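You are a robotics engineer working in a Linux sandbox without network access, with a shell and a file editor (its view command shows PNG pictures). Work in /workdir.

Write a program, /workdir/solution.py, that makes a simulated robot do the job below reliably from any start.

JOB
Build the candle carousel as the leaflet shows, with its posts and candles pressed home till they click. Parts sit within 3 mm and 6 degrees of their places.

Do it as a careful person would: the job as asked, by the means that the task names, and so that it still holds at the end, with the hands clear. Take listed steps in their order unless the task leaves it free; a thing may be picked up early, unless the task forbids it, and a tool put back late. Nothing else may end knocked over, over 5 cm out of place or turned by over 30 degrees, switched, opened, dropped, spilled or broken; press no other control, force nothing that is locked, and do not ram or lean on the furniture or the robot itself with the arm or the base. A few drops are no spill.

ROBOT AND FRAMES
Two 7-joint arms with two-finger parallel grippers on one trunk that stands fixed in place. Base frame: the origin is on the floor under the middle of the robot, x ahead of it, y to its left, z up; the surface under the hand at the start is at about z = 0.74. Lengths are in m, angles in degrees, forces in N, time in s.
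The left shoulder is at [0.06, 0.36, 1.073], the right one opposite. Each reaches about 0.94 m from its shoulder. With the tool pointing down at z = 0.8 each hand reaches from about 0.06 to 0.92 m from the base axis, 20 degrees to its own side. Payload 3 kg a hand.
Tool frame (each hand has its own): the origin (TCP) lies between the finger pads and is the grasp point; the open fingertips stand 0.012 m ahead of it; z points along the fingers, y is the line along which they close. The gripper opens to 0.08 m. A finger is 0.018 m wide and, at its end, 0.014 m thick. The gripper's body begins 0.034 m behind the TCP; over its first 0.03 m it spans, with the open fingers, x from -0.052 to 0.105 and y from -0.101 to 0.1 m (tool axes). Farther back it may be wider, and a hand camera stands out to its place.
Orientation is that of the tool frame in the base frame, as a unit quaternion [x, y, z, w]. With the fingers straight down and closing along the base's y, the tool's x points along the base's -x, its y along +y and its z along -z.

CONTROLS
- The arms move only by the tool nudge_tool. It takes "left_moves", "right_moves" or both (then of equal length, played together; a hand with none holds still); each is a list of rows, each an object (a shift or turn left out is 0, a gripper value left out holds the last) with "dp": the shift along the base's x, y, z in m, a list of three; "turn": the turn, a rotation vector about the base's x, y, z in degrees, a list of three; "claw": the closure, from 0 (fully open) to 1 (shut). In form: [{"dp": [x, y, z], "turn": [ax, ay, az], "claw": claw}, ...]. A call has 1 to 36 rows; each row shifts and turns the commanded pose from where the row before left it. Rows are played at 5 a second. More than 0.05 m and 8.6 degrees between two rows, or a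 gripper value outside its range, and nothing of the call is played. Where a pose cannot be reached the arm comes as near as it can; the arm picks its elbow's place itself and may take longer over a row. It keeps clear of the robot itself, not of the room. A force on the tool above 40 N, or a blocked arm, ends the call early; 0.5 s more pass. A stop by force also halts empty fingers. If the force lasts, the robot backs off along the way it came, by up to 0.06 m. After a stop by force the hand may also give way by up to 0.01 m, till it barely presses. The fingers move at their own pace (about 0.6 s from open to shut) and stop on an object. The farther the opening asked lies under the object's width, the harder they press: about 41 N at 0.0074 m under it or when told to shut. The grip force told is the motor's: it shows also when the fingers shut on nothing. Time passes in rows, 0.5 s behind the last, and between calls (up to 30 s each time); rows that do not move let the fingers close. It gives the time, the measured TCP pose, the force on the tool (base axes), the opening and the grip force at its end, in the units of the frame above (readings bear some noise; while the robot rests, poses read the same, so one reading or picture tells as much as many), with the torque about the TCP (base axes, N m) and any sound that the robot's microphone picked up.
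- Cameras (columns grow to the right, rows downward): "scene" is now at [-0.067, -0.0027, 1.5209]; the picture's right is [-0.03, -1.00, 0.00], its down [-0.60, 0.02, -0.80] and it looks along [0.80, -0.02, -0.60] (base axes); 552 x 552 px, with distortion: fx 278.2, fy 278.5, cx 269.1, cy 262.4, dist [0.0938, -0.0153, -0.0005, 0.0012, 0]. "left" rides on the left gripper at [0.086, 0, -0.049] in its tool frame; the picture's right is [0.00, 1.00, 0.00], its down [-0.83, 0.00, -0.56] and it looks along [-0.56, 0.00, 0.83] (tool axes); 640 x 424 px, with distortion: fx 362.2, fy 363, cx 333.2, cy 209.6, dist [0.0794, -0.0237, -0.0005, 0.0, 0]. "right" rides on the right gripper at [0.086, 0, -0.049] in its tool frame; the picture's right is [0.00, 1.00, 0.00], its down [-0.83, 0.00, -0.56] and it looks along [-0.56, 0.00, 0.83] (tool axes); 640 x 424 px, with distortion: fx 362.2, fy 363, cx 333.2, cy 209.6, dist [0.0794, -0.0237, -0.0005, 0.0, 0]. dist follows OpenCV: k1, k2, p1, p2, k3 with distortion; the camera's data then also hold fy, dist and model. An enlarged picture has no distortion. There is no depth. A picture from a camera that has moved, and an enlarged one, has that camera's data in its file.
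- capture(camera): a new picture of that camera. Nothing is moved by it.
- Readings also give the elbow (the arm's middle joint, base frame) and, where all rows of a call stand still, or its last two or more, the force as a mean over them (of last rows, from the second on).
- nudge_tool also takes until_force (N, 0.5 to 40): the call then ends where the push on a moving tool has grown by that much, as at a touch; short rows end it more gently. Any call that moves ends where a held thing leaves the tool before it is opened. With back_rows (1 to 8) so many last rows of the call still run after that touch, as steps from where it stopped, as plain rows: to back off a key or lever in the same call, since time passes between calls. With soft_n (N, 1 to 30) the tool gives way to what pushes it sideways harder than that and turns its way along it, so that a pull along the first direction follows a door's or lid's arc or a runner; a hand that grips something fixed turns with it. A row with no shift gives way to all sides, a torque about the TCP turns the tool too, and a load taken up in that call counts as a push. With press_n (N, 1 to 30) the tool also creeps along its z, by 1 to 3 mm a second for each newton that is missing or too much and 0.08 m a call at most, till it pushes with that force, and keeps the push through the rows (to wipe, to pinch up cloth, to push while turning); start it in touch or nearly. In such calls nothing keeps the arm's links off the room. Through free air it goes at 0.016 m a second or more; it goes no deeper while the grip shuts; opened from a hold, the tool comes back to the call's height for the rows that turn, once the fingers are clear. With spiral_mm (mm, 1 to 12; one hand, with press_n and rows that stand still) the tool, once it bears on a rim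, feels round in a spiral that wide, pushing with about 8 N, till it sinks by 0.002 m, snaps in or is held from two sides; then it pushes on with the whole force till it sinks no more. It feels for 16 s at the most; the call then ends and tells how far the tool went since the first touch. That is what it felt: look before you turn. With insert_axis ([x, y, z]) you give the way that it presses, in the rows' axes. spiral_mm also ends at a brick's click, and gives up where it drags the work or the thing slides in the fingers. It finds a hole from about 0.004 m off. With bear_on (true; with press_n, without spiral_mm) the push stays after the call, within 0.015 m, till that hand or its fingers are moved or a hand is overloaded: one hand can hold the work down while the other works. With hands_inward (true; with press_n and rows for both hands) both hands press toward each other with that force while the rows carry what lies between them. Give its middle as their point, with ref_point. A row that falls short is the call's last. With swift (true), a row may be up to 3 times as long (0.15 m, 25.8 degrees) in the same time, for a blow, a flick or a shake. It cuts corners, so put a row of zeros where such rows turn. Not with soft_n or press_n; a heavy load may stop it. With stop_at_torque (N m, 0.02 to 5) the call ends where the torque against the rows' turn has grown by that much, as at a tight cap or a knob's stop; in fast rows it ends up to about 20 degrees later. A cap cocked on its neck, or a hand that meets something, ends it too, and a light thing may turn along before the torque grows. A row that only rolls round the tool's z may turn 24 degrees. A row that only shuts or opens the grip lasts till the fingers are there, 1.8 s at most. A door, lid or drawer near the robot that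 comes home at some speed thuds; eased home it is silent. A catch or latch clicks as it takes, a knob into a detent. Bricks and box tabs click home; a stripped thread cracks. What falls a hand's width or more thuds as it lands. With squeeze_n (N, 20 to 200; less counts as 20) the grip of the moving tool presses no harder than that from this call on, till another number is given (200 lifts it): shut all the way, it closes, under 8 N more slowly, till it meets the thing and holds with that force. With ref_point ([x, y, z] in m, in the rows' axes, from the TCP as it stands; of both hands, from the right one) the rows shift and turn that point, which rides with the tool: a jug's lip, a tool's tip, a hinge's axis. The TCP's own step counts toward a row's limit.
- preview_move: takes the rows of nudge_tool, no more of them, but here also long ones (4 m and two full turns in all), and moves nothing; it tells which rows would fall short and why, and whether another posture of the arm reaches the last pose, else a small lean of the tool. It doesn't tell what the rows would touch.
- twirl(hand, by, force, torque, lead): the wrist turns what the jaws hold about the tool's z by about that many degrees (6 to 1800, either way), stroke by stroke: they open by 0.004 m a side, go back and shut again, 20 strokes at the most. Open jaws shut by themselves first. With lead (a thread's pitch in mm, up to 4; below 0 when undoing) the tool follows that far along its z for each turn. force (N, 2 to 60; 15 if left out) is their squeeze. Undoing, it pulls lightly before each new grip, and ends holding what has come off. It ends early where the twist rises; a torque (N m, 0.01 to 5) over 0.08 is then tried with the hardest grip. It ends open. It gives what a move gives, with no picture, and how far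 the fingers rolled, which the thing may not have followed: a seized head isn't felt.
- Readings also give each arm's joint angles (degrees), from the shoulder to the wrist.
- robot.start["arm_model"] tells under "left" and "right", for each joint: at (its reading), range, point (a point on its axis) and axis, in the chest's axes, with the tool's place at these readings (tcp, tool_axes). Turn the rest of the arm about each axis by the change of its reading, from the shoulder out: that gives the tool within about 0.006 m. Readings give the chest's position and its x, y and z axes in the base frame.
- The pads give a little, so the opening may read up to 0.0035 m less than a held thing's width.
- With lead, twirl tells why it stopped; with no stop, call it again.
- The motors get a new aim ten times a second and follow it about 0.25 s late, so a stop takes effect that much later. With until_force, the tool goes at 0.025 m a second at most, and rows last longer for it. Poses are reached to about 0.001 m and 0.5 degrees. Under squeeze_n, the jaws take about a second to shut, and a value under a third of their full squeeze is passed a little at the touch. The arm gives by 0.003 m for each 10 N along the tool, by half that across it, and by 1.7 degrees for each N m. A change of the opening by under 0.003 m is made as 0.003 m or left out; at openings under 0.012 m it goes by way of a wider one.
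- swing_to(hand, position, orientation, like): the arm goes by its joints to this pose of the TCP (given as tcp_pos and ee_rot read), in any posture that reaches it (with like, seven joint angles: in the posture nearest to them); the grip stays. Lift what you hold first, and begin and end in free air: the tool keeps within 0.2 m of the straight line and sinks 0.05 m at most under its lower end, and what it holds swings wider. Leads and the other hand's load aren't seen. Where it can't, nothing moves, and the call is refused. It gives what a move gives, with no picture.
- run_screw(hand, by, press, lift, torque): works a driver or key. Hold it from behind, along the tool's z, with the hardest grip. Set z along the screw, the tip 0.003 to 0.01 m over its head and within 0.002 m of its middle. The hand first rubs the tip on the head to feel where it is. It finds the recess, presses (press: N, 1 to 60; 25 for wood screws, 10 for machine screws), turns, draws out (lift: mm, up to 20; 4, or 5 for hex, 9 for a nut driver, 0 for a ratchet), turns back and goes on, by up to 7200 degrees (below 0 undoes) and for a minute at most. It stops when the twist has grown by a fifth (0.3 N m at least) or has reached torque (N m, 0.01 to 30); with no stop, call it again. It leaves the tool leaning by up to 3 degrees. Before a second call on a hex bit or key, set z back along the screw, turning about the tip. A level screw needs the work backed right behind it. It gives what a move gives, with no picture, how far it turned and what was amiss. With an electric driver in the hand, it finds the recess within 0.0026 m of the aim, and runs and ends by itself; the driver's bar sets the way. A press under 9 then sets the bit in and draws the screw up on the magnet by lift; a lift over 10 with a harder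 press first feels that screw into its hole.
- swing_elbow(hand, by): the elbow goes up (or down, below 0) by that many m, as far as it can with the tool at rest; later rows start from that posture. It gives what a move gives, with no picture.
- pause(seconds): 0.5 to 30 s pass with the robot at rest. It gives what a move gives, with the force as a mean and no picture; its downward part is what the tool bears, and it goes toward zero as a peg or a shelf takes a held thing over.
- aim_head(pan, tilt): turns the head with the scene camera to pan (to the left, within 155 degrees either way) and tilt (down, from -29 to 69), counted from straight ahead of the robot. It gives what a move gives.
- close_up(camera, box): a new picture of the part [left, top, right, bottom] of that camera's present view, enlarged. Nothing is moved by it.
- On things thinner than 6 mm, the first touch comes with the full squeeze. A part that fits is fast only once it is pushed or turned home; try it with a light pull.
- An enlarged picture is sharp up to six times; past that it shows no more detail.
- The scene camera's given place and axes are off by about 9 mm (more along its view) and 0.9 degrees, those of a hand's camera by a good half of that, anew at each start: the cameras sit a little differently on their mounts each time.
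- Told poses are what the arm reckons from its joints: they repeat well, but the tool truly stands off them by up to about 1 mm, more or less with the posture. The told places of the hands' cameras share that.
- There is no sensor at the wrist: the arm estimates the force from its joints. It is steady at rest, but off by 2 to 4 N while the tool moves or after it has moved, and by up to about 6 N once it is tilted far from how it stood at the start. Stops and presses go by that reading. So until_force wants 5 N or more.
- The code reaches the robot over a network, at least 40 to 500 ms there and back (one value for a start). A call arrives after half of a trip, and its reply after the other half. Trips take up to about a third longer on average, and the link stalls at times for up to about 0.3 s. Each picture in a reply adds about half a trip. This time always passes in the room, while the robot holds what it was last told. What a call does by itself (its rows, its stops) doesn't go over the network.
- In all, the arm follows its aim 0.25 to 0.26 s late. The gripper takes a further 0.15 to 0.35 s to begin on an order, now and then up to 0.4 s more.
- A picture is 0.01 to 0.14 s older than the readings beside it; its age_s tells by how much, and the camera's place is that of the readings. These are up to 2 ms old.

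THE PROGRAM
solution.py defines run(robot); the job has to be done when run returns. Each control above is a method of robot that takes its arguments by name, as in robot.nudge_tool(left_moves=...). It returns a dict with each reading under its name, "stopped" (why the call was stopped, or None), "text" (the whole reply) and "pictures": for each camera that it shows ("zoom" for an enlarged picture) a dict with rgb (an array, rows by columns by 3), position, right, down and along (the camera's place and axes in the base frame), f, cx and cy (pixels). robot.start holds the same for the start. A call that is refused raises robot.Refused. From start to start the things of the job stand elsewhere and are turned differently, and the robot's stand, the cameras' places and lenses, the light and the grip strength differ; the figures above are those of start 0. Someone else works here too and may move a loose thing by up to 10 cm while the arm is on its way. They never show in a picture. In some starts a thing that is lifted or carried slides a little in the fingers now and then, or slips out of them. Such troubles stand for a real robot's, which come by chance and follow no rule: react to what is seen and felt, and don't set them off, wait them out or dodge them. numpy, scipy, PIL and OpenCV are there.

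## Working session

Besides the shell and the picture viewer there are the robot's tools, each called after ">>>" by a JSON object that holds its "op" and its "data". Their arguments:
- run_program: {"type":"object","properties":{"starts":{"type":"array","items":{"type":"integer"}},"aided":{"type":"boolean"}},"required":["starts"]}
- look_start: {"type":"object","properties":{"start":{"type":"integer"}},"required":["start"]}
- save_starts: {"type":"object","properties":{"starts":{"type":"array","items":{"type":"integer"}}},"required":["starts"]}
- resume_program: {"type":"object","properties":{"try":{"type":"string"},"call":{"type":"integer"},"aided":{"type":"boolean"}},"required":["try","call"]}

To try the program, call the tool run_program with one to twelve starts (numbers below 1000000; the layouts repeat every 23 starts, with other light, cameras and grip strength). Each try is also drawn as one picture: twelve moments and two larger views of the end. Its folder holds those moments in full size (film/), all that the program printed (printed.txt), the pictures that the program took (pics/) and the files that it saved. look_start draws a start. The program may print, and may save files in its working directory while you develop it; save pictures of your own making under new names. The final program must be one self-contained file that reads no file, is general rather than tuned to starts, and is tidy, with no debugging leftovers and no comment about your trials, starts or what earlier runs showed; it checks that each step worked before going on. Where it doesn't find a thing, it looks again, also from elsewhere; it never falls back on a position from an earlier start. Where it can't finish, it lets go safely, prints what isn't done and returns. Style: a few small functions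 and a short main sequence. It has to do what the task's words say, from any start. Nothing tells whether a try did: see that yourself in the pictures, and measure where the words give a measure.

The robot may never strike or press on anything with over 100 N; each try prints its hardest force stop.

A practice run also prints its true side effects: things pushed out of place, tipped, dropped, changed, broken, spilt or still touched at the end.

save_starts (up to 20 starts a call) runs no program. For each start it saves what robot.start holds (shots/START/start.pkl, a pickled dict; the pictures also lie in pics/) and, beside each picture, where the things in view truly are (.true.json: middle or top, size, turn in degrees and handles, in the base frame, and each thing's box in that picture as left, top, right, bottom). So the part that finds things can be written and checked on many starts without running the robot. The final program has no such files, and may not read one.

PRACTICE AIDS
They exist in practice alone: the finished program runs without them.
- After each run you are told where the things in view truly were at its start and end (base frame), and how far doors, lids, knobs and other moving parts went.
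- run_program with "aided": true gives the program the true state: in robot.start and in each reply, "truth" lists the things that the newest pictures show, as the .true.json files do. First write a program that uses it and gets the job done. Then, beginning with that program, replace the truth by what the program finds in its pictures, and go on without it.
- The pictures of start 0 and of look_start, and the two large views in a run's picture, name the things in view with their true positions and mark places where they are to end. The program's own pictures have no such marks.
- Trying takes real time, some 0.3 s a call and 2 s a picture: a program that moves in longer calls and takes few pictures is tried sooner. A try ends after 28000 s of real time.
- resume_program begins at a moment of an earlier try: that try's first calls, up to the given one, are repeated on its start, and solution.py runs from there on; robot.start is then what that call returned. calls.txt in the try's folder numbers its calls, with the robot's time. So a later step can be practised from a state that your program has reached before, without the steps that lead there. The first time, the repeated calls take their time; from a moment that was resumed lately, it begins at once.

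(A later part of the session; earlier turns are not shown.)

View /tmp/m.png

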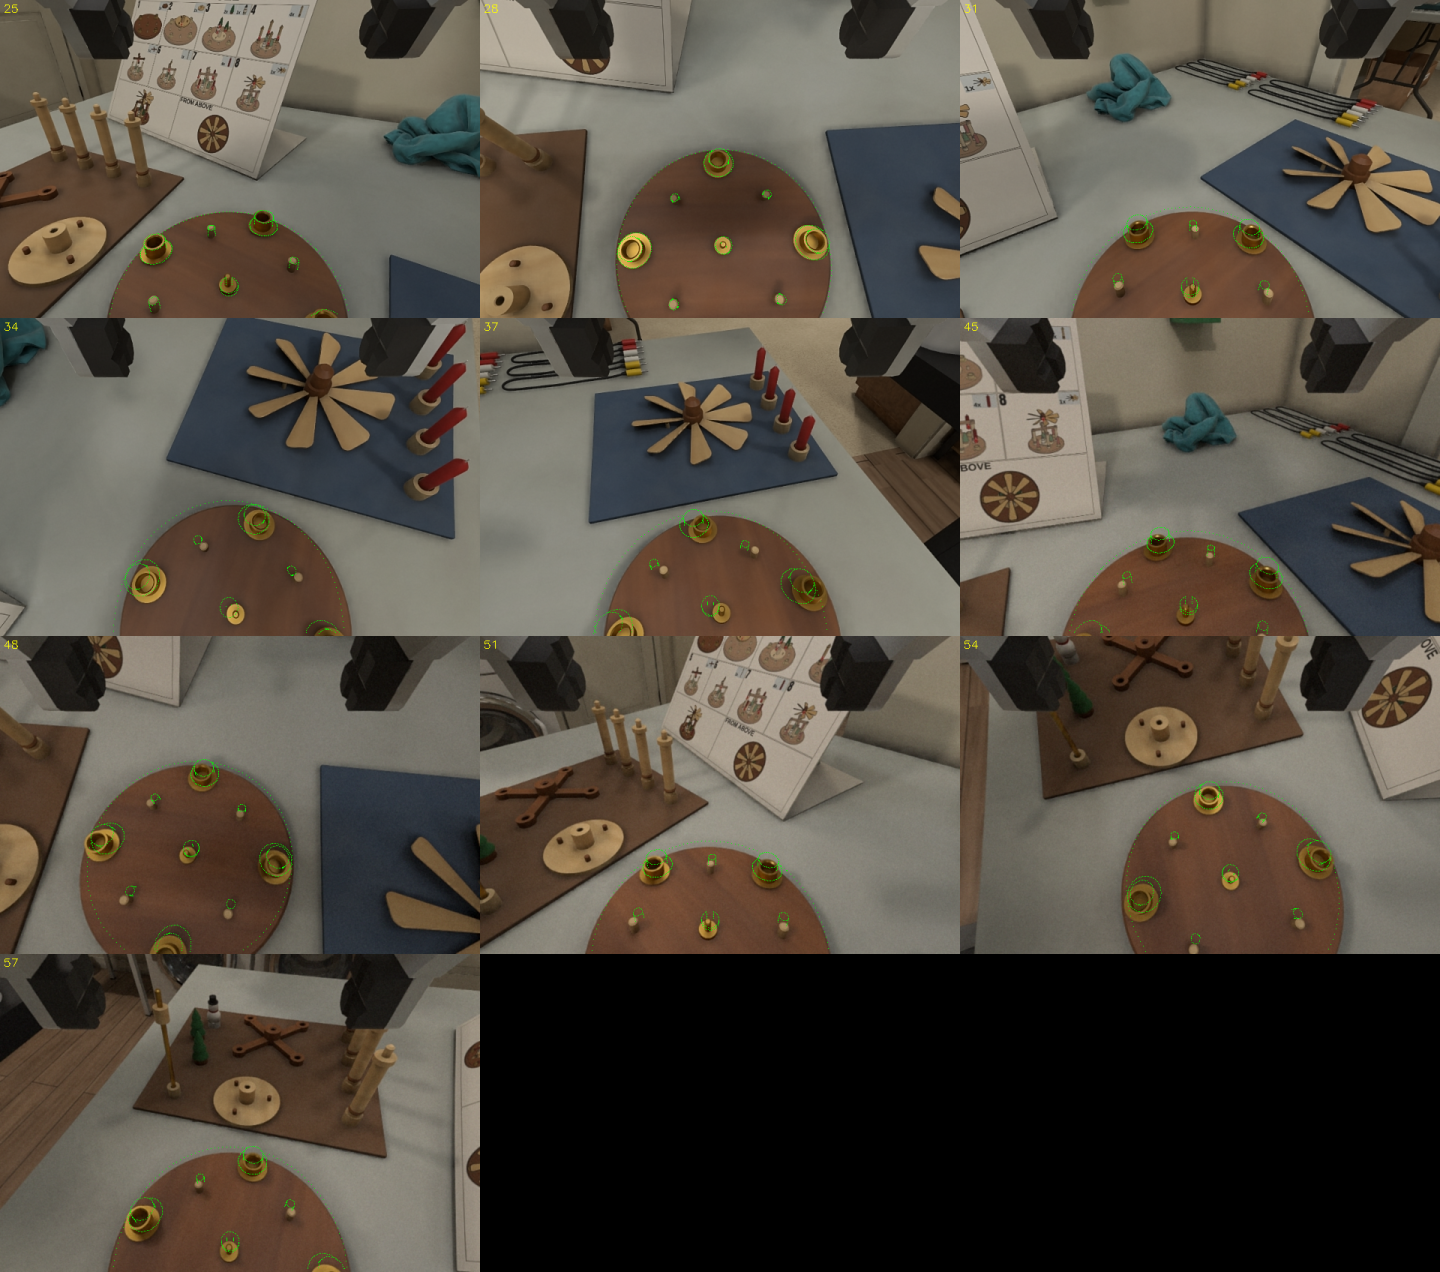

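```bash
cd /workdir && ls && wc -l src/* && cat mk.sh && cat src/a_geometry.py src/b_vision.py
```

```text
MR.npy
cal1.py
cal2.py
cal3.py
cal4.py
cal5.py
cal6.py
cal7.py
col.py
dev_seat.py
dev_tail.py
devfit.py
devlib.py
dv.py
ed.py
ev.py
lg.sh
mk.sh
mkres.py
mont.py
p5.npy
p_cal.npy
pics
rp.py
runs
shots
solution.py
src
src_v1
src_v2
start0
t_det.py
t_fill.py
t_flip.py
t_grey.py
t_held.py
t_ik.py
t_pl.py
t_plan.py
t_search.py
t_slant.py
t_surv.py
vis.py
  332 src/a_geometry.py
  248 src/b_vision.py
  144 src/c_hand.py
  148 src/d_bench.py
  364 src/e_job.py
 1236 total
#!/bin/bash
cd /workdir; cat src/*.py > solution.py
[ "$1" = dev ] && cat dev_tail.py >> solution.py
[ -n "$2" ] && echo "_DROP.update($2)" >> solution.py
python -m py_compile solution.py && rm -rf __pycache__ && wc -l solution.py
"""Builds the candle carousel in the order of its leaflet.

The parts are found by fitting their outlines to the hand cameras' pictures. Over its seat, a held
part and the work are measured in the same picture; the part is then lowered by feel and checked.
"""
import itertools
from contextlib import suppress
from dataclasses import dataclass
from operator import itemgetter

import cv2
import numpy as np
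from numpy.linalg import inv, norm
from scipy.optimize import least_squares
from scipy.spatial import KDTree
from scipy.spatial.distance import cdist
from scipy.spatial.transform import Rotation

MM = 0.001
TABLE = 0.74
MAT = TABLE + 6 * MM
TABLE_AREA = (0.38, 1.0), (-0.62, 0.70)
CAMERA = 0.086, 0, -0.049     # its place in the tool frame
FOREARM = 0.07                # its radius
first = itemgetter(0)


class Trouble(Exception):
    """A step did not go as it should."""


# ---------------------------------------------------------------- poses (4 x 4 matrices)

def frame(position=(0, 0, 0), rotation=np.eye(3)):
    pose = np.eye(4)
    pose[:3, :3], pose[:3, 3] = rotation, position
    return pose


def turned(axis, degrees):
    return frame(rotation=Rotation.from_euler(axis, degrees, degrees=True).as_matrix())


def twist(step):
    return frame(step[:3], Rotation.from_rotvec(step[3:]).as_matrix())


def raised(pose, height):
    return frame((0, 0, height)) @ pose


def apply(pose, points):
    return np.asarray(points, float) @ pose[:3, :3].T + pose[:3, 3]


def apart(a, b):
    return norm(a[:3, 3] - b[:3, 3])


def unit(vector):
    return vector / norm(vector)


def lean(a, b=np.eye(4)):
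    """The angle between the z axes of two poses, in degrees."""
    return np.degrees(np.arccos(np.clip(a[:3, 2] @ b[:3, 2], -1, 1)))


def spin(pose):
    """How far a pose is turned about z, in degrees."""
    return np.degrees(np.arctan2(-pose[0, 1], pose[1, 1]))


def wrapped(degrees, period=360):
    return (degrees + period / 2) % period - period / 2


def nearest_twin(pose, other, period):
    """pose, turned about its z by whole periods (0: by any angle) till it is most like other."""
    angle = spin(inv(pose) @ other)
    return pose @ turned("z", angle - wrapped(angle, period) if period else angle)


def unrolled(pose):
    """A lying pose, rolled about its z till its x points down."""
    return frame(pose[:3, 3]) @ turned("z", np.degrees(np.arctan2(pose[1, 2], pose[0, 2]))) @ turned("y", lean(pose))


def tool_attitude(yaw, pitch):
    """Fingers down, then swung forward by pitch; at yaw 0 the camera is on the robot's side."""
    return turned("z", yaw) @ turned("y", 180 - pitch)


def around(radius, count, start=0):
    angles = np.radians(start + np.arange(count) * 360 / count)
    return radius * np.c_[np.cos(angles), np.sin(angles)]


def grid(*axes):
    return np.array(list(itertools.product(*axes)))


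# ---------------------------------------------------------------- shapes

def spread(rows, counts):
    """Each row repeated count times, with evenly spaced shares between 0 and 1."""
    counts = np.ceil(counts).astype(int)
    index = np.repeat(np.arange(len(rows)), counts)
    rank = np.arange(len(index)) - np.repeat(np.cumsum(counts) - counts, counts)
    return rows[index], (rank + 0.5) / counts[index]


def box(x, y, z, pose=np.eye(4)):
    """A box from its spans in mm, as (pose of its middle, half sizes)."""
    low, high = np.array([x, y, z]).T * MM
    return pose @ frame((low + high) / 2), abs(high - low) / 2


SOFT = "no visible rim"


class Shape:
    """Turned profiles (x, y, [(radius, z), ...]), further rims and straight edges in mm, and boxes."""

    def __init__(self, lathes=(), rims=(), lines=(), boxes=()):
        cones = [(x, y, *a[:2], *b[:2]) for x, y, profile in lathes
                 for a, b in zip(profile, profile[1:]) if b[1] > a[1]]
        rims = [(x, y, *a) for x, y, profile in lathes for a in profile if SOFT not in a] + list(rims)
        self.cones = np.reshape(cones, (-1, 6)) * MM
        self.rims = np.reshape(rims, (-1, 4)) * MM
        self.lines = np.reshape(lines, (-1, 2, 3)) * MM
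        self.boxes = [(inv(pose), half) for pose, half in boxes]
        lattice = grid(np.linspace(-1, 1, 5), np.linspace(-1, 1, 5), (-1, 1))
        self.cloud = np.vstack([self.fixed_edges(5 * MM)[0], self.skin(5 * MM)]
                               + [apply(pose, lattice * half) for pose, half in boxes])
        self.radius, self.height = self.cones[:, 2].max(initial=0), self.cones[:, 5].max(initial=0)

    def skin(self, spacing):
        cones, share = spread(self.cones, (self.cones[:, 5] - self.cones[:, 3]) / spacing)
        levels = np.c_[cones[:, :2], cones[:, 2:4] + share[:, None] * (cones[:, 4:] - cones[:, 2:4])]
        return self.circles(levels, spacing)[0]

    @staticmethod
    def circles(rims, spacing):
        rims, share = spread(rims, np.clip(2 * np.pi * rims[:, 2] / spacing, 10, 140))
        x, y, r, z = rims.T
        c, s = np.cos(2 * np.pi * share), np.sin(2 * np.pi * share)
        return np.c_[x + r * c, y + r * s, z], np.c_[-s, c, 0 * c]

    def fixed_edges(self, spacing):
        points, along = self.circles(self.rims, spacing)
        lines, share = spread(self.lines, norm(self.lines[:, 1] - self.lines[:, 0], axis=1) / spacing)
        way = lines[:, 1] - lines[:, 0]
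        return (np.vstack([points, lines[:, 0] + share[:, None] * way]),
                np.vstack([along, way / norm(way, axis=1)[:, None]]))

    def edges(self, eye, spacing):
        """Points on the edges that show from eye, and their directions, counterclockwise round the body."""
        edges = [self.fixed_edges(spacing)]
        cones, share = spread(self.cones, (self.cones[:, 5] - self.cones[:, 3]) / spacing / 1.5)
        x, y, r0, z0, r1, z1 = cones.T
        slope, r, z = (r1 - r0) / (z1 - z0), r0 + share * (r1 - r0), z0 + share * (z1 - z0)
        graze = (r0 + slope * (eye[2] - z0)) / np.hypot(eye[0] - x, eye[1] - y)
        real = abs(graze) < 1
        for side in (-1, 1):
            angle = np.arctan2(eye[1] - y, eye[0] - x) + side * np.arccos(np.clip(graze, -1, 1))
            c, s = np.cos(angle), np.sin(angle)
            edges.append((np.c_[x + r * c, y + r * s, z][real], side * np.c_[slope * c, slope * s, 1 + 0 * c][real]))
        points, along = (np.vstack(column) for column in zip(*edges))
        shown = ~self.hides(points, eye, -0.12 * MM)
        return points[shown], along[shown]

    def hides(self, points, eye, grow):
        """Which points lie behind the shape, swollen by grow, as seen from eye."""
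        x, y, r0, z0, r1, z1 = self.cones.T
        px, py, pz = points.T[:, :, None]
        dx, dy, dz = (eye - points + 1e-9).T[:, :, None]
        ends = np.array([z0 - grow - pz, z1 + grow - pz]) / dz
        near, far = np.maximum(ends.min(0), 0), np.minimum(ends.max(0), 1)
        slope = (r1 - r0) / (z1 - z0)
        r, dr = r0 + grow + slope * (pz - z0), slope * dz
        a = dx * dx + dy * dy - dr * dr
        b = (px - x) * dx + (py - y) * dy - r * dr
        c = (px - x) ** 2 + (py - y) ** 2 - r * r
        deepest = np.min([(a * t + 2 * b) * t + c for t in (near, far, np.clip(-b / a, near, far))], axis=0)
        hidden = ((far > near) & (deepest < 0)).any(1)
        for to_box, half in self.boxes:
            start = apply(to_box, points)
            ends = np.array([-half - grow - start, half + grow - start]) / (apply(to_box, eye) - start + 1e-9)
            hidden |= np.maximum(ends.min(0).max(1), 0) < np.minimum(ends.max(0).min(1), 1)
        return hidden

    def lowest(self, pose):
        return apply(pose, self.cloud)[:, 2].min()

    def lying(self):
        """The pose in which it comes to rest on its side: with its centre of mass as low as can be."""
        poses = [turned("y", tilt) @ frame((0, 0, -0.4 * self.height)) for tilt in np.arange(80, 110, 0.5)]
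        pose = max(poses, key=self.lowest)
        return raised(pose, -self.lowest(pose))

    def distance(self, points):
        """The least distance from the points to the shape's boxes."""
        gaps = [np.maximum(abs(apply(to_box, points)) - half, 0) for to_box, half in self.boxes]
        return np.sqrt(min((gap * gap).sum(1).min(initial=1) for gap in gaps))


def fingers(opening):
    spans = [side * (opening / MM / 2 + np.array([0, 14, 7, 27])) for side in (-1, 1)]
    return [piece for y in spans for piece in (box((-9, 9), y[:2], (-10, 12)), box((-11, 11), y[2:], (-34, -10)))]


def hand_shape(opening):
    """The gripper with its camera and wrist, in the tool frame."""
    return Shape(boxes=fingers(opening) + [
        box((-21, 21), (-104, 104), (-70, -34)), box((-27, 27), (-104, 104), (-135, -70)),
        box((-52, -21), (-18, 18), (-90, -50)), box((76, 117), (-17, 17), (-92, -62)),
        box((93, 108), (-17, 17), (-62, -52)), box((27, 76), (-6, 6), (-110, -78)),
        box((-48, 70), (-70, 70), (-260, -112))])


# ---------------------------------------------------------------- the kit

@dataclass(eq=False)
class Kind:
    name: str
    shape: Shape
    colours: tuple        # the first is the most telling
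    count: int = 1
    fold: int = 0         # turns that leave it the same; 0: any
    grip: float = 0       # height of the grasp over its foot
    width: float = 0      # its thickness there
    mouths: tuple = ()    # its heights over its seat where it meets a hole or a pin
    sunk: float = 0       # how much of it its stand may hide
    stand: Shape = None   # what keeps it upright on the mat
    clicks: bool = False
    topples: bool = False


def base_shape():
    disc = [(104, 0, SOFT), (106, 4, SOFT), (106, 16, SOFT), (103, 20)]
    pin = [(8, 20), (8, 24), (2.9, 24, SOFT), (2.9, 35, SOFT), (2, 36, SOFT)]
    cup = [(15, 22, SOFT), (16, 23), (10.5, 23, SOFT), (10.5, 37)]
    dowel = [(3.9, 20, SOFT), (3.9, 32.8), (2.7, 34, SOFT)]
    return Shape([(0, 0, disc), (0, 0, pin)] + [(x, y, cup) for x, y in around(86, 4)]
                 + [(x, y, dowel) for x, y in around(66, 4, 45)])


def turntable_shape():
    peg = [(2.9, 6, SOFT), (2.9, 13), (2, 14, SOFT)]
    return Shape([(0, 0, [(46, 0), (46, 6), (11, 6), (11, 30)])] + [(x, y, peg) for x, y in around(31, 3)],
                 rims=[(0, 0, 3.5, 30)])


def cross_shape():
    arms = [turned("z", yaw) for yaw in range(0, 360, 90)]
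    sides = [(56, 6.8, 9.1), (14, 6.8, 9.1)], [(14, -6.8, 9.1), (56, -6.8, 9.1)]
    return Shape([(0, 0, [(14, 0, SOFT), (14, 24)])] + [(x, y, [(11, 0), (11, 10)]) for x, y in around(66, 4)],
                 lines=[apply(arm, side) for arm in arms for side in sides],
                 boxes=[box((12, 57), (-6.6, 6.6), (0, 9), arm) for arm in arms])


def wheel_shape():
    spokes = [turned("z", yaw) for yaw in range(0, 360, 45)]
    sides = [(88, 15.3, 18.1), (20, 5.6, 13)], [(20, -5.6, 9.1), (88, -15.3, 4)]
    blade = frame((0, 0, 10.5 * MM)) @ turned("x", 25)
    return Shape([(0, 0, [(16, 0, SOFT), (16, 22), (12, 22, SOFT), (12, 40), (6, 46)])],
                 lines=[apply(spoke, side) for spoke in spokes for side in sides],
                 boxes=[box(x, (-y, y), (-0.3, 0.3), spoke @ blade) for spoke in spokes
                        for x, y in (((16, 45), 5), ((45, 70), 9.5), ((70, 102), 13.5))])


def turned_shape(*profile):
    return Shape([(0, 0, profile)])


BASE = Kind("base", base_shape(), ("brown", "brass", "wood"), fold=4, grip=37 * MM, width=21 * MM)
TURNTABLE = Kind("turntable", turntable_shape(), ("wood", "brown"), fold=3,
                 grip=28 * MM, width=22 * MM, mouths=(12 * MM,))
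FIR = Kind("fir", turned_shape((11, 0, SOFT), (11, 10, SOFT), (13, 11.3), (8.2, 24, SOFT), (10.6, 25.3),
                               (6.3, 36.5, SOFT), (7.6, 38.6), (1, 55, SOFT)),
           ("green",), count=2, grip=32 * MM, width=21 * MM, mouths=(8 * MM,), topples=True)
SNOWMAN = Kind("snowman", turned_shape((11, 0), (11, 12, SOFT), (12.1, 16.6, SOFT), (12.1, 22.3, SOFT), (8.4, 29),
                                       (8.4, 32), (8.7, 34.3, SOFT), (8.7, 39, SOFT), (7, 43, SOFT), (9, 43),
                                       (9, 45), (6, 45, SOFT), (6, 54)),
               ("grey", "red"), grip=25 * MM, width=24 * MM, mouths=(8 * MM,), topples=True)
POST = Kind("post", turned_shape((10.5, 0), (10.5, 16), (8, 16, SOFT), (8, 20, SOFT), (9.1, 22.8), (8, 25, SOFT),
                                 (8, 99, SOFT), (10.5, 99), (10.5, 105), (3.9, 105), (3.9, 115), (2, 117, SOFT)),
            ("wood",), count=4, grip=88 * MM, width=16 * MM, mouths=(14 * MM,),
            stand=turned_shape((4, 0), (4, 14)), clicks=True, topples=True)
CROSS = Kind("cross", cross_shape(), ("brown",), fold=4, grip=24 * MM, width=28 * MM, mouths=(12 * MM,))
SPINDLE = Kind("spindle", turned_shape((1.8, 0), (2.9, 2), (2.9, 116, SOFT), (8, 116), (8, 132),
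                                       (2.9, 132, SOFT), (2.9, 148.8), (1.8, 150, SOFT)),
               ("brass", "wood"), grip=130 * MM, width=16 * MM, mouths=(113 * MM, 18 * MM),
               sunk=25 * MM, stand=turned_shape((10, 0), (10, 24)), topples=True)
CANDLE = Kind("candle", turned_shape((5, 0), (7, 2), (7, 64), (2, 70, SOFT), (0.6, 70, SOFT), (0.6, 76, SOFT)),
              ("red",), count=4, grip=56 * MM, width=14 * MM, mouths=(14 * MM,),
              sunk=18 * MM, stand=turned_shape((13, 0), (13, 18)), clicks=True, topples=True)
WHEEL = Kind("vane wheel", wheel_shape(), ("wood", "brown"), fold=8, grip=37 * MM, width=24 * MM, mouths=(18 * MM,))
KIT = BASE, TURNTABLE, WHEEL, CROSS, POST, CANDLE, FIR, SPINDLE, SNOWMAN


class Part:
    """A part whose pose is kept relative to what carries it: another part, a hand or nothing."""

    def __init__(self, kind, pose):
        self.kind, self.shape = kind, kind.shape
        self.carrier, self.local = None, pose
        self.taken_from = self.gripped = None

    @property
    def pose(self):
        return self.local if self.carrier is None else self.carrier.pose @ self.local

    @pose.setter
    def pose(self, pose):
        self.local = pose if self.carrier is None else inv(self.carrier.pose) @ pose

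    @property
    def middle(self):
        return apply(self.pose, (0, 0, self.shape.height / 2))

    @property
    def fallen(self):
        return lean(self.pose) > 45

    def pass_to(self, carrier):
        pose = self.pose
        self.carrier = carrier
        self.pose = pose


# ---------------------------------------------------------------- seeing

SEEN = 0.4                # the least agreement at which a part counts as seen


def colour_masks(rgb, white):
    red, green, blue = np.log(cv2.GaussianBlur(rgb.astype(np.float32), (0, 0), 1) + 4).transpose(2, 0, 1)
    a, b = red - green - white[0], green - blue - white[1]
    return {"wood": (a > 0.08) & (a < 0.33) & (b > a + 0.03) & (b < 0.65),
            "brown": (a > 0.32) & (a < 0.8) & (b > 0.15) & (b < 0.7),
            "brass": (a > 0.1) & (b > 0.6),
            "green": (a < -0.15) & (b > 0.15),
            "red": (a > 0.7) & (b < 0.4),
            "grey": (abs(a) < 0.13) & (abs(b) < 0.11)}


def white_point(rgb):
    """The colour cast of a picture that shows much of the pale table."""
    red, green, blue = np.log(cv2.GaussianBlur(rgb.astype(np.float32), (0, 0), 2) + 4).transpose(2, 0, 1)
    casts = np.dstack([red - green, green - blue])
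    pale = (abs(casts - (0, 0.07)) < 0.17).all(2) & (green > np.median(green))
    return np.median(casts[pale], axis=0) if pale.any() else np.zeros(2)


class View:
    """A picture with its camera's pose and lens, and the hand that shows in it."""

    def __init__(self, picture, pose, white, hand):
        self.pose, self.hand = pose, hand
        self.lens = picture["f"], picture.get("fy", picture["f"]), picture["cx"], picture["cy"]
        self.distortion = picture.get("dist", [0] * 5)
        self.size = np.array(picture["rgb"].shape[1::-1])
        self.image = cv2.GaussianBlur(picture["rgb"].astype(np.float32), (0, 0), 0.7)
        self.masks = colour_masks(picture["rgb"], white)

    def pixels(self, points):
        p = apply(inv(self.pose), points)
        x, y = np.clip(p[..., :2] / np.maximum(p[..., 2:], MM), -1.5, 1.5).T
        k1, k2, p1, p2, k3 = self.distortion
        q = x * x + y * y
        gain = 1 + q * (k1 + q * (k2 + q * k3))
        fx, fy, cx, cy = self.lens
        return np.array([cx + fx * (x * gain + 2 * p1 * x * y + p2 * (q + 2 * x * x)),
                         cy + fy * (y * gain + p1 * (q + 2 * y * y) + 2 * p2 * x * y)]).T

    def inside(self, uv):
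        return ((uv > 3) & (uv < self.size - 4)).all(-1)

    def lookup(self, image, uv):
        u, v = np.clip(np.round(uv), 0, self.size - 1).astype(int).T
        return image[v, u].T

    def tint(self, colours):
        """Where one of the colours is at most three pixels away."""
        mask = np.any([self.masks[colour] for colour in colours], axis=0).astype(np.uint8)
        return cv2.dilate(mask, np.ones((7, 7), np.uint8))

    def shows(self, points, screens):
        """Which points lie in the picture and behind none of the screens."""
        shown = self.inside(self.pixels(points))
        for screen in [self.hand, *screens]:
            back = inv(screen.pose)
            shown[shown] = ~screen.shape.hides(apply(back, points[shown]), apply(back, self.pose[:3, 3]), MM)
        return shown

    def outline(self, part, scene, move=np.eye(4), spacing=1.5 * MM):
        """The visible edge points of a part, their pixels and normals, and their share of all."""
        pose = move @ part.pose
        points, along = part.shape.edges(apply(inv(pose), self.pose[:3, 3]), spacing)
        if part.carrier is None and not part.fallen:
            points, along = (column[points[:, 2] >= part.kind.sunk] for column in (points, along))
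        points, along = apply(pose, points), along @ pose[:3, :3].T
        shown = self.shows(points, [other for other in scene if other is not part])
        uv = self.pixels(points[shown])
        tangent = self.pixels((points + 1e-4 * along)[shown]) - uv
        normal = tangent[:, ::-1] * (1, -1) / (norm(tangent, axis=1)[:, None] + 1e-12)
        return points[shown], uv, normal, shown.mean()

    def edges_near(self, uv, normal, reach):
        """Offset and clearness (0 to 1) of the best colour step along each normal, within reach pixels."""
        t = np.arange(-reach - 1, reach + 1.01, 0.5)
        line = uv[:, None] + t[:, None] * normal[:, None]
        aside = normal[:, None, ::-1] * (1, -1)
        profile = np.mean([cv2.remap(self.image, (line + k * aside).astype(np.float32), None, cv2.INTER_CUBIC,
                                     borderMode=cv2.BORDER_REPLICATE) for k in (-1, 0, 1)], axis=0)
        slope = norm(profile[:, 2:] - profile[:, :-2], axis=2) / np.sqrt(profile.mean((1, 2)) + 8)[:, None]
        a, b, c, t = slope[:, :-2], slope[:, 1:-1], slope[:, 2:], t[2:-2]
        merit = ((b >= a) & (b > c)) * np.minimum(b, 1 + b / 10) * np.exp(-(t / reach) ** 2)
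        best = np.arange(len(uv)), merit.argmax(1)
        a, b, c, found = a[best], b[best], c[best], merit[best] > 0
        offset = t[best[1]] + found * 0.25 * (a - c) / np.minimum(a - 2 * b + c, -1e-6)
        return offset, found * np.clip((b - 0.2) / 0.5, 0, 1)

    def edge_maps(self, colours, scene):
        """For eight directions, how much each pixel lies near such an edge of these colours that is not the scene's."""
        gx, gy = (cv2.Sobel(self.image, -1, dx, 1 - dx) / 8 for dx in (1, 0))
        whole, tint, maps = (gx * gx + gy * gy).sum(2) + 1e-3, self.tint(colours), []
        for part in scene:
            for u, v in self.outline(part, scene)[1]:
                cv2.circle(tint, (round(u), round(v)), 2, 0, -1)
        for c, s in around(1, 16)[:8]:
            energy = ((c * gx + s * gy) ** 2).sum(2)
            clear = np.clip(np.sqrt(energy / (self.image.mean(2) + 8)) / 0.7 - 0.3, 0, 1)
            response = (clear * (energy / whole) ** 3 * tint).astype(np.float32)
            maps.append(cv2.GaussianBlur(cv2.dilate(response, np.ones((3, 3))), (0, 0), 1))
        return np.array(maps)


def agreement(views, members, scene):
    """The share of the parts' visible outline that the pictures bear out; 0 if too little shows.

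    Edges of a rare direction count more, so that the ends of a slim part matter beside its sides.
    """
    marks, weights = [0], [1e-6]
    for view, part in itertools.product(views, members):
        _, uv, normal, share = view.outline(part, scene)
        if share > 0.2:
            offset, clear = view.edges_near(uv, normal, 2)
            offset -= np.clip(np.median(offset), -0.7, 0.7)
            tint, direction = view.lookup(view.tint(part.kind.colours), uv), octant(normal)
            marks.extend(clear * tint * np.exp(-(offset / 1.3) ** 2))
            weights.extend(np.bincount(direction)[direction] ** -0.7)
    return np.average(marks, weights=weights)


def plausible(views, part, scene):
    """Whether the pictures show enough of a part, and most of that has its colours."""
    points = apply(part.pose, part.shape.cloud[part.shape.cloud[:, 2] >= part.kind.sunk])
    tinted = np.concatenate([view.lookup(view.tint(part.kind.colours), view.pixels(points[view.shows(points, scene)]))
                             for view in views])
    return len(tinted) > 0.7 * len(points) and tinted.mean() > 0.62


def octant(normals):
    return np.round(np.arctan2(normals[:, 1], normals[:, 0]) / np.pi * 8).astype(int) % 8


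def fit(views, members, scene, pivot, freedom, reaches=(10, 8, 6, 4, 3, 2, 2, 2)):
    """Moves the first of the members, which carries the rest, till their outlines lie on the pictures' edges.

    freedom: the likely size of that move along and about the axes of pivot, in mm and degrees.
    A seventh unknown lets the outlines swell, so that a blurred width is not taken for a distance.
    """
    scale = np.r_[np.multiply(freedom[:3], MM), np.radians(freedom[3:])]
    state = np.zeros(7)

    def move(values):
        return pivot @ twist(values[:6] * scale) @ inv(pivot)

    for reach in reaches:
        matrix, pull = np.eye(7), -state
        probes = [move(state + 1e-3 * axis) @ inv(move(state)) for axis in np.eye(7)[:6]]
        for view, part in itertools.product(views, members):
            points, uv, normal, _ = view.outline(part, scene, move(state))
            if len(uv):
                offset, clear = view.edges_near(uv + state[6] * normal, normal, reach)
                weight = clear / (1 + (3 * offset / reach) ** 2) / reach ** 2
                slopes = [((view.pixels(apply(probe, points)) - uv) * normal).sum(1) * 1e3 for probe in probes]
                slopes = np.array(slopes + [np.ones(len(uv))])
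                matrix, pull = matrix + slopes * weight @ slopes.T, pull + slopes @ (weight * offset)
        state = state + np.linalg.solve(matrix, pull)
    members[0].pose = move(state) @ members[0].pose


def best_fit(views, members, scene, starts, pivot, freedom):
    """Fits from one start after another till the pictures agree well, and tells how well.

    The first start is the likeliest: another has to beat it clearly.
    """
    part, fits = members[0], []
    for part.pose in starts:
        fit(views, members, scene, pivot(), freedom)
        mark = agreement(views, members, scene)
        fits.append((mark + (0 if fits else 0.1), mark, part.pose))
        if fits[-1][0] > 0.72:
            break
    _, mark, part.pose = max(fits, key=first)
    return mark


def fit_resting(views, part, scene, rise=2, doubt=0):
    """Measures a part that rests within doubt of where it is believed to; tells how well the pictures agree."""
    pose, tilt = part.pose, 3
    if not (part.kind in (SPINDLE, WHEEL) or lean(pose) > 4):
        pose, tilt = frame(pose[:3, 3]) @ turned("z", spin(pose)), 0.3
    shifts = sorted(grid(*[np.arange(-doubt, doubt + MM, 4 * MM)] * 2, [0]), key=norm)
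    mark = best_fit(views, [part], scene, [frame(shift) @ pose for shift in shifts],
                    lambda: frame(part.middle), (4, 4, rise, tilt, tilt, 8))
    if part.fallen:
        part.pose = unrolled(part.pose)
    return mark


def lies_reversed(view, candle):
    """Whether a fallen candle is pointed where its foot is believed to be, and blunt at its other end."""
    across, along = np.arange(-8, 8.1, 0.5), np.arange(-12, 85, 0.5)
    red = view.lookup(view.masks["red"], view.pixels(apply(candle.pose, grid([0], across, along) * MM)))
    widths = red.reshape(len(across), -1).sum(0) / 2
    widths = widths[widths > 1.5]
    return len(widths) > 100 and widths[:8].mean() < 9 and widths[-8:].mean() > 10


def attitudes(kind, fallen):
    """Poses in which a part may rest on a surface, with its middle over the origin."""
    if fallen:
        lying = kind.shape.lying()
        return [turned("z", yaw) @ lying for yaw in range(0, 360, 8)]
    if kind.fold:
        return [turned("z", yaw) for yaw in np.arange(0, 360 / kind.fold, 12 if kind is TURNTABLE else 4.5)]
    return [np.eye(4)]


def search(view, kind, level, area=TABLE_AREA, fallen=False, scene=()):
    """Parts of a kind that may rest at this level within an area, judged roughly, the likeliest first."""
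    cell, maps, ways, rough = 0.04, view.edge_maps(kind.colours, scene), attitudes(kind, fallen), []
    shifts = grid(*[np.linspace(-cell / 2, cell / 2, 19)] * 2)
    for x, y in grid(*(np.arange(low, high + cell / 2, cell) for low, high in area)):
        about = view.pixels(np.c_[shifts * 1.5 + (x, y), np.full(len(shifts), level + 0.015 + kind.sunk)])
        if not view.lookup(view.masks[kind.colours[0]], about[view.inside(about)]).any():
            continue
        for attitude in ways:
            part = Part(kind, frame((x, y, level)) @ attitude)
            points, uv, normal, share = view.outline(part, [], spacing=4 * MM)
            if share < 0.5:
                continue
            slopes = np.stack([view.pixels(points + MM * axis) - uv for axis in np.eye(3)[:2]], 1) / MM
            u, v = np.clip(np.round(uv[:, None] + shifts @ slopes), 0, view.size - 1).astype(int).T
            marks = maps[octant(normal), v, u].mean(1)
            part.pose = frame((*shifts[marks.argmax()], 0)) @ part.pose
            rough.append((marks.max(), part))
    chosen = []
    for _, part in sorted(rough, key=first, reverse=True):
        if len(chosen) < 4 + 3 * kind.count and all(apart(part.pose, other.pose) > 0.012 for other in chosen):
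            chosen.append(part)
    return chosen


def strays(view, views, kind, area, scene):
    """Parts that may have dropped anywhere and anyhow, each fitted at several heights along its line of sight."""
    for fallen in {False, kind.topples}:
        for part in search(view, kind, MAT + 8 * MM, area, fallen, scene)[:3]:
            sight, middle = view.pose[:3, 3] - part.middle, frame((0, 0, kind.shape.height / 2))
            starts = [frame(sight / sight[2] * rise * MM) @ part.pose @ middle @ turned("y", prop) @ inv(middle)
                      for prop, rise in grid((0, 20, -20) if fallen else [0], (-9, 0, 9, 18, 27))]
            best_fit(views, [part], scene, starts, lambda: frame(part.middle), (4, 4, 5, 8, 8, 8))
            yield part
```

```bash
cd /workdir && cat src/c_hand.py src/d_bench.py
```

```text
# ---------------------------------------------------------------- a hand

@dataclass
class Body:
    shape: Shape
    pose: np.ndarray


class Hand:
    """One arm with its gripper and its camera."""

    def __init__(self, robot, name):
        self.robot, self.name, self.side = robot, name, 1 if name == "left" else -1
        self.rest = frame((0.30, 0.66 * self.side, 1.10)) @ tool_attitude(0, 0)
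        self.posture = robot.start[f"{name}_joint angles"]
        self.white = white_point(robot.start["pictures"][name]["rgb"])
        self.shoulder = np.array([0.06, 0.36 * self.side, 1.073])
        self.mount, self.heard, self.mishaps = np.eye(4), "", []
        self.read(robot.start)

    def read(self, reply):
        position, attitude, joints, self.opening = (reply[f"{self.name}_{reading}"] for reading in
                                                    ("tcp_pos", "ee_rot", "joint angles", "gripper_width"))
        self.pose = frame(position, Rotation.from_quat(attitude).as_matrix())
        self.twisted = max(abs(joints[0]), abs(joints[2])) > 75
        self.heard += " ".join(line for line in reply["text"].splitlines() if line.startswith("heard"))

    def play(self, rows, **options):
        """Plays rows, and tells whether they ran to their end."""
        for begin in range(0, len(rows), 36):
            reply = self.robot.nudge_tool(**{f"{self.name}_moves": rows[begin:begin + 36]}, **options)
            self.read(reply)
            if reply["stopped"]:
                return False
        return True

    def path(self, start, end, stride=0.035):
        """Poses from start to end; the hand turns the way round that its wrist allows."""
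        yaws = [wrapped(spin(pose) + 65 * self.side) - 65 * self.side for pose in (start, end)]
        tilts = [(turned("z", -yaw) @ pose)[:3, :3] for yaw, pose in zip(yaws, (start, end))]
        swing = Rotation.from_matrix(tilts[1] @ tilts[0].T).as_rotvec()
        turn = np.hypot(yaws[1] - yaws[0], np.degrees(norm(swing)))
        shares = np.linspace(0, 1, 2 + int(max(apart(start, end) / stride, turn / 7.5)))
        return [frame(start[:3, 3] + share * (end - start)[:3, 3])
                @ turned("z", yaws[0] + share * (yaws[1] - yaws[0]))
                @ frame(rotation=Rotation.from_rotvec(share * swing).as_matrix() @ tilts[0]) for share in shares]

    def move(self, target, stride=0.035, **options):
        poses = self.path(self.pose, target, stride)
        return self.play([{"dp": (b - a)[:3, 3].tolist(),
                           "turn": Rotation.from_matrix(b[:3, :3] @ a[:3, :3].T).as_rotvec(degrees=True).tolist()}
                          for a, b in zip(poses, poses[1:])], **options)

    def go(self, target, **options):
        """Moves through free air, and makes sure that the hand got there."""
        for _ in range(3):
            stopped = not self.move(target, **options)
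            if apart(self.pose, target) < 3 * MM and lean(self.pose, target) < 2:
                return
            if stopped:
                raise Trouble(f"the {self.name} hand was stopped on its way")
        raise Trouble(f"the {self.name} hand does not reach its aim")

    def park(self):
        """Goes up and aside, where the other arm has no business, and untwists the shoulder."""
        self.move(raised(self.pose, max(1.08 - self.pose[2, 3], 0)))
        self.move(self.rest)
        with suppress(self.robot.Refused):
            self.read(self.robot.swing_to(hand=self.name, position=self.rest[:3, 3].tolist(),
                                          orientation=[0, 1, 0, 0], like=self.posture))
        self.go(self.rest)

    def set_opening(self, width):
        self.play([{"claw": 1 - width / 0.08}])

    def holds(self, part):
        return part.carrier is self and self.opening > 3 * MM

    def look(self):
        self.play([{}] * 2)
        picture = self.robot.capture(camera=self.name)["pictures"][self.name]
        axes = Rotation.from_matrix(np.c_[picture["right"], picture["down"], picture["along"]]).as_matrix()
        camera = frame(apply(self.pose, CAMERA), axes) @ self.mount
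        return View(picture, camera, self.white, Body(Shape(boxes=fingers(self.opening)), self.pose))

    def wrist(self, pose):
        """For a tool pose, with the elbow up: the way from shoulder to wrist, and the forearm's direction."""
        tool, offset = pose[:3, 2], 0
        for _ in range(4):
            x, y, z = arm = apply(pose, (0, 0, -0.207)) - offset - self.shoulder
            length, level = norm(arm), np.hypot(x, y)
            dip = np.arccos(min((length ** 2 + 0.0476) / (0.786 * length), 1)) + 0.212 - np.arctan2(z, level)
            forearm = np.array([x / level * np.cos(dip), y / level * np.cos(dip), -np.sin(dip)])
            offset = 0.088 * unit(forearm - forearm @ tool * tool)
        return arm, forearm

    def balls(self, pose):
        """The middles of balls that enclose the wrist and the forearm near it, wherever the elbow is."""
        arm = self.wrist(pose)[0]
        back, across = -unit(arm), unit(np.array([-arm[1], arm[0], 0]))
        return self.shoulder + arm + grid((0, 0.06, 0.12), (0, -0.06, 0.06)) @ [back, across]

    def strain(self, pose):
        """A cost that grows as a tool pose nears the arm's limits or an earlier mishap; endless out of reach."""
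        arm, forearm = self.wrist(pose)
        x, y, z = forearm @ pose[:3, :3]
        bend, roll = np.degrees(np.arccos(z)), abs(wrapped(45 - self.side * np.degrees(np.arctan2(y, -x))))
        across = 0.6 - self.side * pose[1, 3]
        if norm(arm) > 0.712 or roll > 133 or bend < 8 or lean(pose) < 120 or across > 1.02:
            return np.inf
        repeats = sum(norm((pose - bad)[:2, 3]) < 0.03 and norm((pose - bad)[:3, :3]) < 0.6 for bad in self.mishaps)
        return ((max(norm(arm) - 0.62, 0) / 0.05) ** 3 + (roll / 110) ** 6 + (max(35 - bend, 0) / 12) ** 2
                + ((180 - lean(pose)) / 20) ** 2 + 2 * max(across, 0) ** 2 + 3 * repeats)

    def calibrate(self, base):
        """Learns how the camera really sits on the hand, from pictures of the base from several sides."""
        sightings, homeward = [], unit((self.shoulder - base.middle) * (1, 1, 0))
        for yaw, pitch in (65, 5), (25, 25), (-5, -12), (-45, 20), (-75, -10), (-105, 5):
            facing = frame(base.middle) @ tool_attitude(yaw * self.side, pitch) @ frame((-0.04, 0, -0.23))
            poses = [frame(homeward * back) @ facing for back in np.arange(0, 0.17, 0.02)]
            for pose in [pose for pose in poses if self.strain(pose) < 7][:1]:
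                self.go(pose)
                view = self.look()
                for seen in search(view, BASE, TABLE, [(at - 0.02, at + 0.02) for at in base.middle[:2]])[:1]:
                    seen.pose = nearest_twin(seen.pose, base.pose, 90)
                    fit([view], [seen], [], seen.pose, (8, 8, 8, 2, 2, 4))
                    if agreement([view], [seen], []) > 0.6:
                        sightings.append((view, view.outline(seen, [])[0][::10], seen.pose))
        if len(sightings) < 3:
            raise Trouble(f"the {self.name} camera does not see the base well")

        def misfit(values):
            errors = [values / np.r_[[6 * MM] * 3, [0.015] * 3, 0.02, 0.02, MM, 0.002, 0.002, 0.1]]
            for view, points, seen in sightings:
                unmount = view.pose @ inv(view.pose @ twist(values[:6]))
                expected = apply(unmount @ level @ twist(values[6:]) @ inv(seen), points)
                errors.append((view.pixels(expected) - view.pixels(points)).ravel() / np.sqrt(len(points)) * 4)
            return np.concatenate(errors)

        level = frame((*base.pose[:2, 3], TABLE)) @ turned("z", spin(base.pose))
        values = least_squares(misfit, np.zeros(12), x_scale=0.01).x
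        self.mount, base.pose = self.mount @ twist(values[:6]), level @ twist(values[6:])


# ---------------------------------------------------------------- the work place

LOOKOUTS = [              # x, y to the hand's own side, z, yaw to that side, pitch; one list for each round
    [(0.50, 0.14, 1.05, 0, 0), (0.50, 0.36, 1.05, 0, 0)],
    [(0.58, 0.04, 1.10, 30, -10), (0.58, 0.40, 1.08, -45, -10)],
    [(0.42, 0.08, 1.16, 0, -12), (0.66, 0.26, 1.08, -85, -15)]]


class Bench:
    """The two hands and all that is known of the parts."""

    def __init__(self, robot):
        self.hands = Hand(robot, "left"), Hand(robot, "right")
        self.parts, self.stands, self.area = [], [], TABLE_AREA

    def all_of(self, *kinds):
        return [part for part in self.parts if part.kind in kinds]

    def loose(self, *kinds):
        return [part for part in self.all_of(*kinds) if part.carrier is None]

    def unbuilt(self, kind):
        return kind.count - sum(isinstance(part.carrier, Part) for part in self.all_of(kind))

    def missing(self):
        return [kind for kind in KIT if len(self.all_of(kind)) < kind.count]

    @property
    def base(self):
        return self.all_of(BASE)[0]

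    def cloud(self, but=None):
        """Points on everything that stands on the table."""
        bodies = [part for part in self.parts if part is not but and part.carrier not in self.hands] + self.stands
        return np.vstack([np.zeros((0, 3))] + [apply(body.pose, body.shape.cloud) for body in bodies])

    def free_places(self, part, cloud):
        """Poses among the stands where a part, turned about the upright, would rest clear of the cloud."""
        homes, things = np.array([stand.pose[:2, 3] for stand in self.stands]), KDTree(cloud[:, :2])
        for x, y, yaw in grid(*map(np.arange, homes.min(0), homes.max(0), (0.04, 0.04)), range(0, 360, 30)):
            pose = frame((x, y, MAT)) @ turned("z", yaw) @ part.pose
            if apart(pose, self.base.pose) > 0.12 and things.query(apply(pose, part.shape.cloud[::4])[:, :2])[0].min() > 0.015:
                yield pose

    def travel(self, hand, target):
        """Up, and across to above target, with the hand and its load clear of all that stands about."""
        def cells(points):
            return tuple(np.clip((points[:, :2] + 1) * 100, 0, 249).astype(int).T)

        for other in self.hands:
            if other is not hand and apart(other.pose, other.rest) > 0.02:
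                other.park()
        cloud, skyline = self.cloud(), np.full((250, 250), MAT + 0.025)
        np.maximum.at(skyline, cells(cloud), cloud[:, 2])
        loads = [apply(part.local, part.shape.cloud[::3]) for part in self.parts if part.carrier is hand]
        skyline = cv2.dilate(skyline, np.ones((9, 9) if loads else (29, 29)))
        body = np.vstack([hand_shape(hand.opening).cloud] + loads)
        ends = [raised(pose, -pose[2, 3]) for pose in (hand.pose, target)]
        swept = np.vstack([points for pose in hand.path(*(raised(end, 1) for end in ends), 0.015)
                           for points in (apply(pose, body), hand.balls(pose) - (0, 0, FOREARM))]) - (0, 0, 1)
        height = max((skyline[cells(swept)] - swept[:, 2]).max() + 0.025, target[2, 3])
        if height > hand.pose[2, 3] + MM:
            hand.go(raised(ends[0], height))
        hand.go(raised(ends[1], height))

    def overview(self, lookouts):
        views = []
        middle = self.base.pose[1, 3] if self.parts else 0
        for hand, (x, y, z, yaw, pitch) in itertools.product(self.hands, lookouts):
            pose = frame((x, middle + y * hand.side, z)) @ tool_attitude(yaw * hand.side, pitch)
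            self.travel(hand, pose)
            hand.go(pose)
            views.append(hand.look())
        return views

    def find_base(self):
        """Finds the base, and calibrates both hand cameras on it."""
        for lookouts in LOOKOUTS:
            sightings = [(fit_resting([view], part, [], rise=8), part) for view in self.overview(lookouts[:1])
                         for part in search(view, BASE, TABLE)[:3]]
            mark, base = max(sightings, key=first, default=(0, None))
            if mark > 0.55:
                self.parts.append(base)
                for hand in self.hands:
                    self.travel(hand, hand.pose)
                    hand.calibrate(base)
                return
        raise Trouble("the base is nowhere to be seen")

    def locate_work(self, views):
        """Measures the base with all that is built on it; looks for it if it has been moved."""
        base, believed = self.base, self.base.pose
        rigid = [base] + [part for part in self.all_of(POST, CROSS, CANDLE) if part.carrier is base]
        if max(view.outline(part, self.parts)[3] for view in views for part in rigid) < 0.25:
            return
        area = [(at - 0.12, at + 0.12) for at in believed[:2, 3]]
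        guesses = (part.pose for view in views for part in search(view, BASE, TABLE, area))
        starts = (nearest_twin(guess, believed, 90) for guess in itertools.chain([believed], guesses))
        if best_fit(views, rigid, self.parts, starts, lambda: base.pose, (4, 4, 1, 0.2, 0.2, 4)) < 0.5:
            base.pose = believed
            raise Trouble("the base is not where it was")
        for turntable in self.all_of(TURNTABLE):
            if turntable.carrier is base:
                riders = [part for part in self.parts if part.carrier is turntable]
                fit(views, [turntable] + riders, self.parts, turntable.pose, (0.3, 0.3, 0.3, 0.3, 0.3, 15))

    def survey(self, hints=()):
        """Looks the table over till every part is accounted for; returns the pictures."""
        views, guesses = [], list(hints)
        for lookouts, enough in zip(LOOKOUTS, (0.55, 0.48, SEEN)):
            fresh = self.overview(lookouts)
            views += fresh
            self.locate_work(views)
            for part in self.loose(*KIT[1:]):
                if fit_resting(views, part, self.parts, doubt=4 * MM) < enough:
                    self.parts.remove(part)
                    guesses.append(part)
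            guesses += [part for kind in self.missing() for view in fresh
                        for part in search(view, kind, MAT, self.area, scene=self.parts)]
            self.admit(guesses, views, 0.6)
            guesses += [part for kind in self.missing() for view in fresh
                        for part in strays(view, views, kind, self.area, self.parts)]
            self.admit(guesses, views, enough)
            if not self.missing():
                self.note_stands()
                return views
        raise Trouble(f"a {self.missing()[0].name} is nowhere to be seen")

    def note_stands(self):
        """Notes, once, the stands that stay behind on the mats, and the area round them where parts may end up."""
        if not self.stands:
            self.stands = [Body(part.kind.stand, part.pose) for part in self.parts if part.kind.stand]
            spots = np.array([stand.pose[:2, 3] for stand in self.stands])
            self.area = np.c_[spots.min(0) - 0.12, spots.max(0) + 0.12]

    def admit(self, guesses, views, enough):
        """Takes for the missing parts those guesses that the pictures bear out best."""
        sightings = [(fit_resting(views, part, self.parts, rise=5), part) for part in guesses
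                     if part.kind in self.missing()]
        for mark, part in sorted(sightings, key=first, reverse=True):
            alone = all(norm(part.middle - other.middle) > (0.025 if other.kind is part.kind else 0.016)
                        for other in self.parts)
            buried = norm((part.middle - self.base.middle)[:2]) < 0.1 and part.shape.lowest(part.pose) < TABLE + 0.015
            wanted = mark > enough and part.kind in self.missing()
            if wanted and alone and not buried and plausible(views, part, self.parts):
                self.parts.append(part)
```

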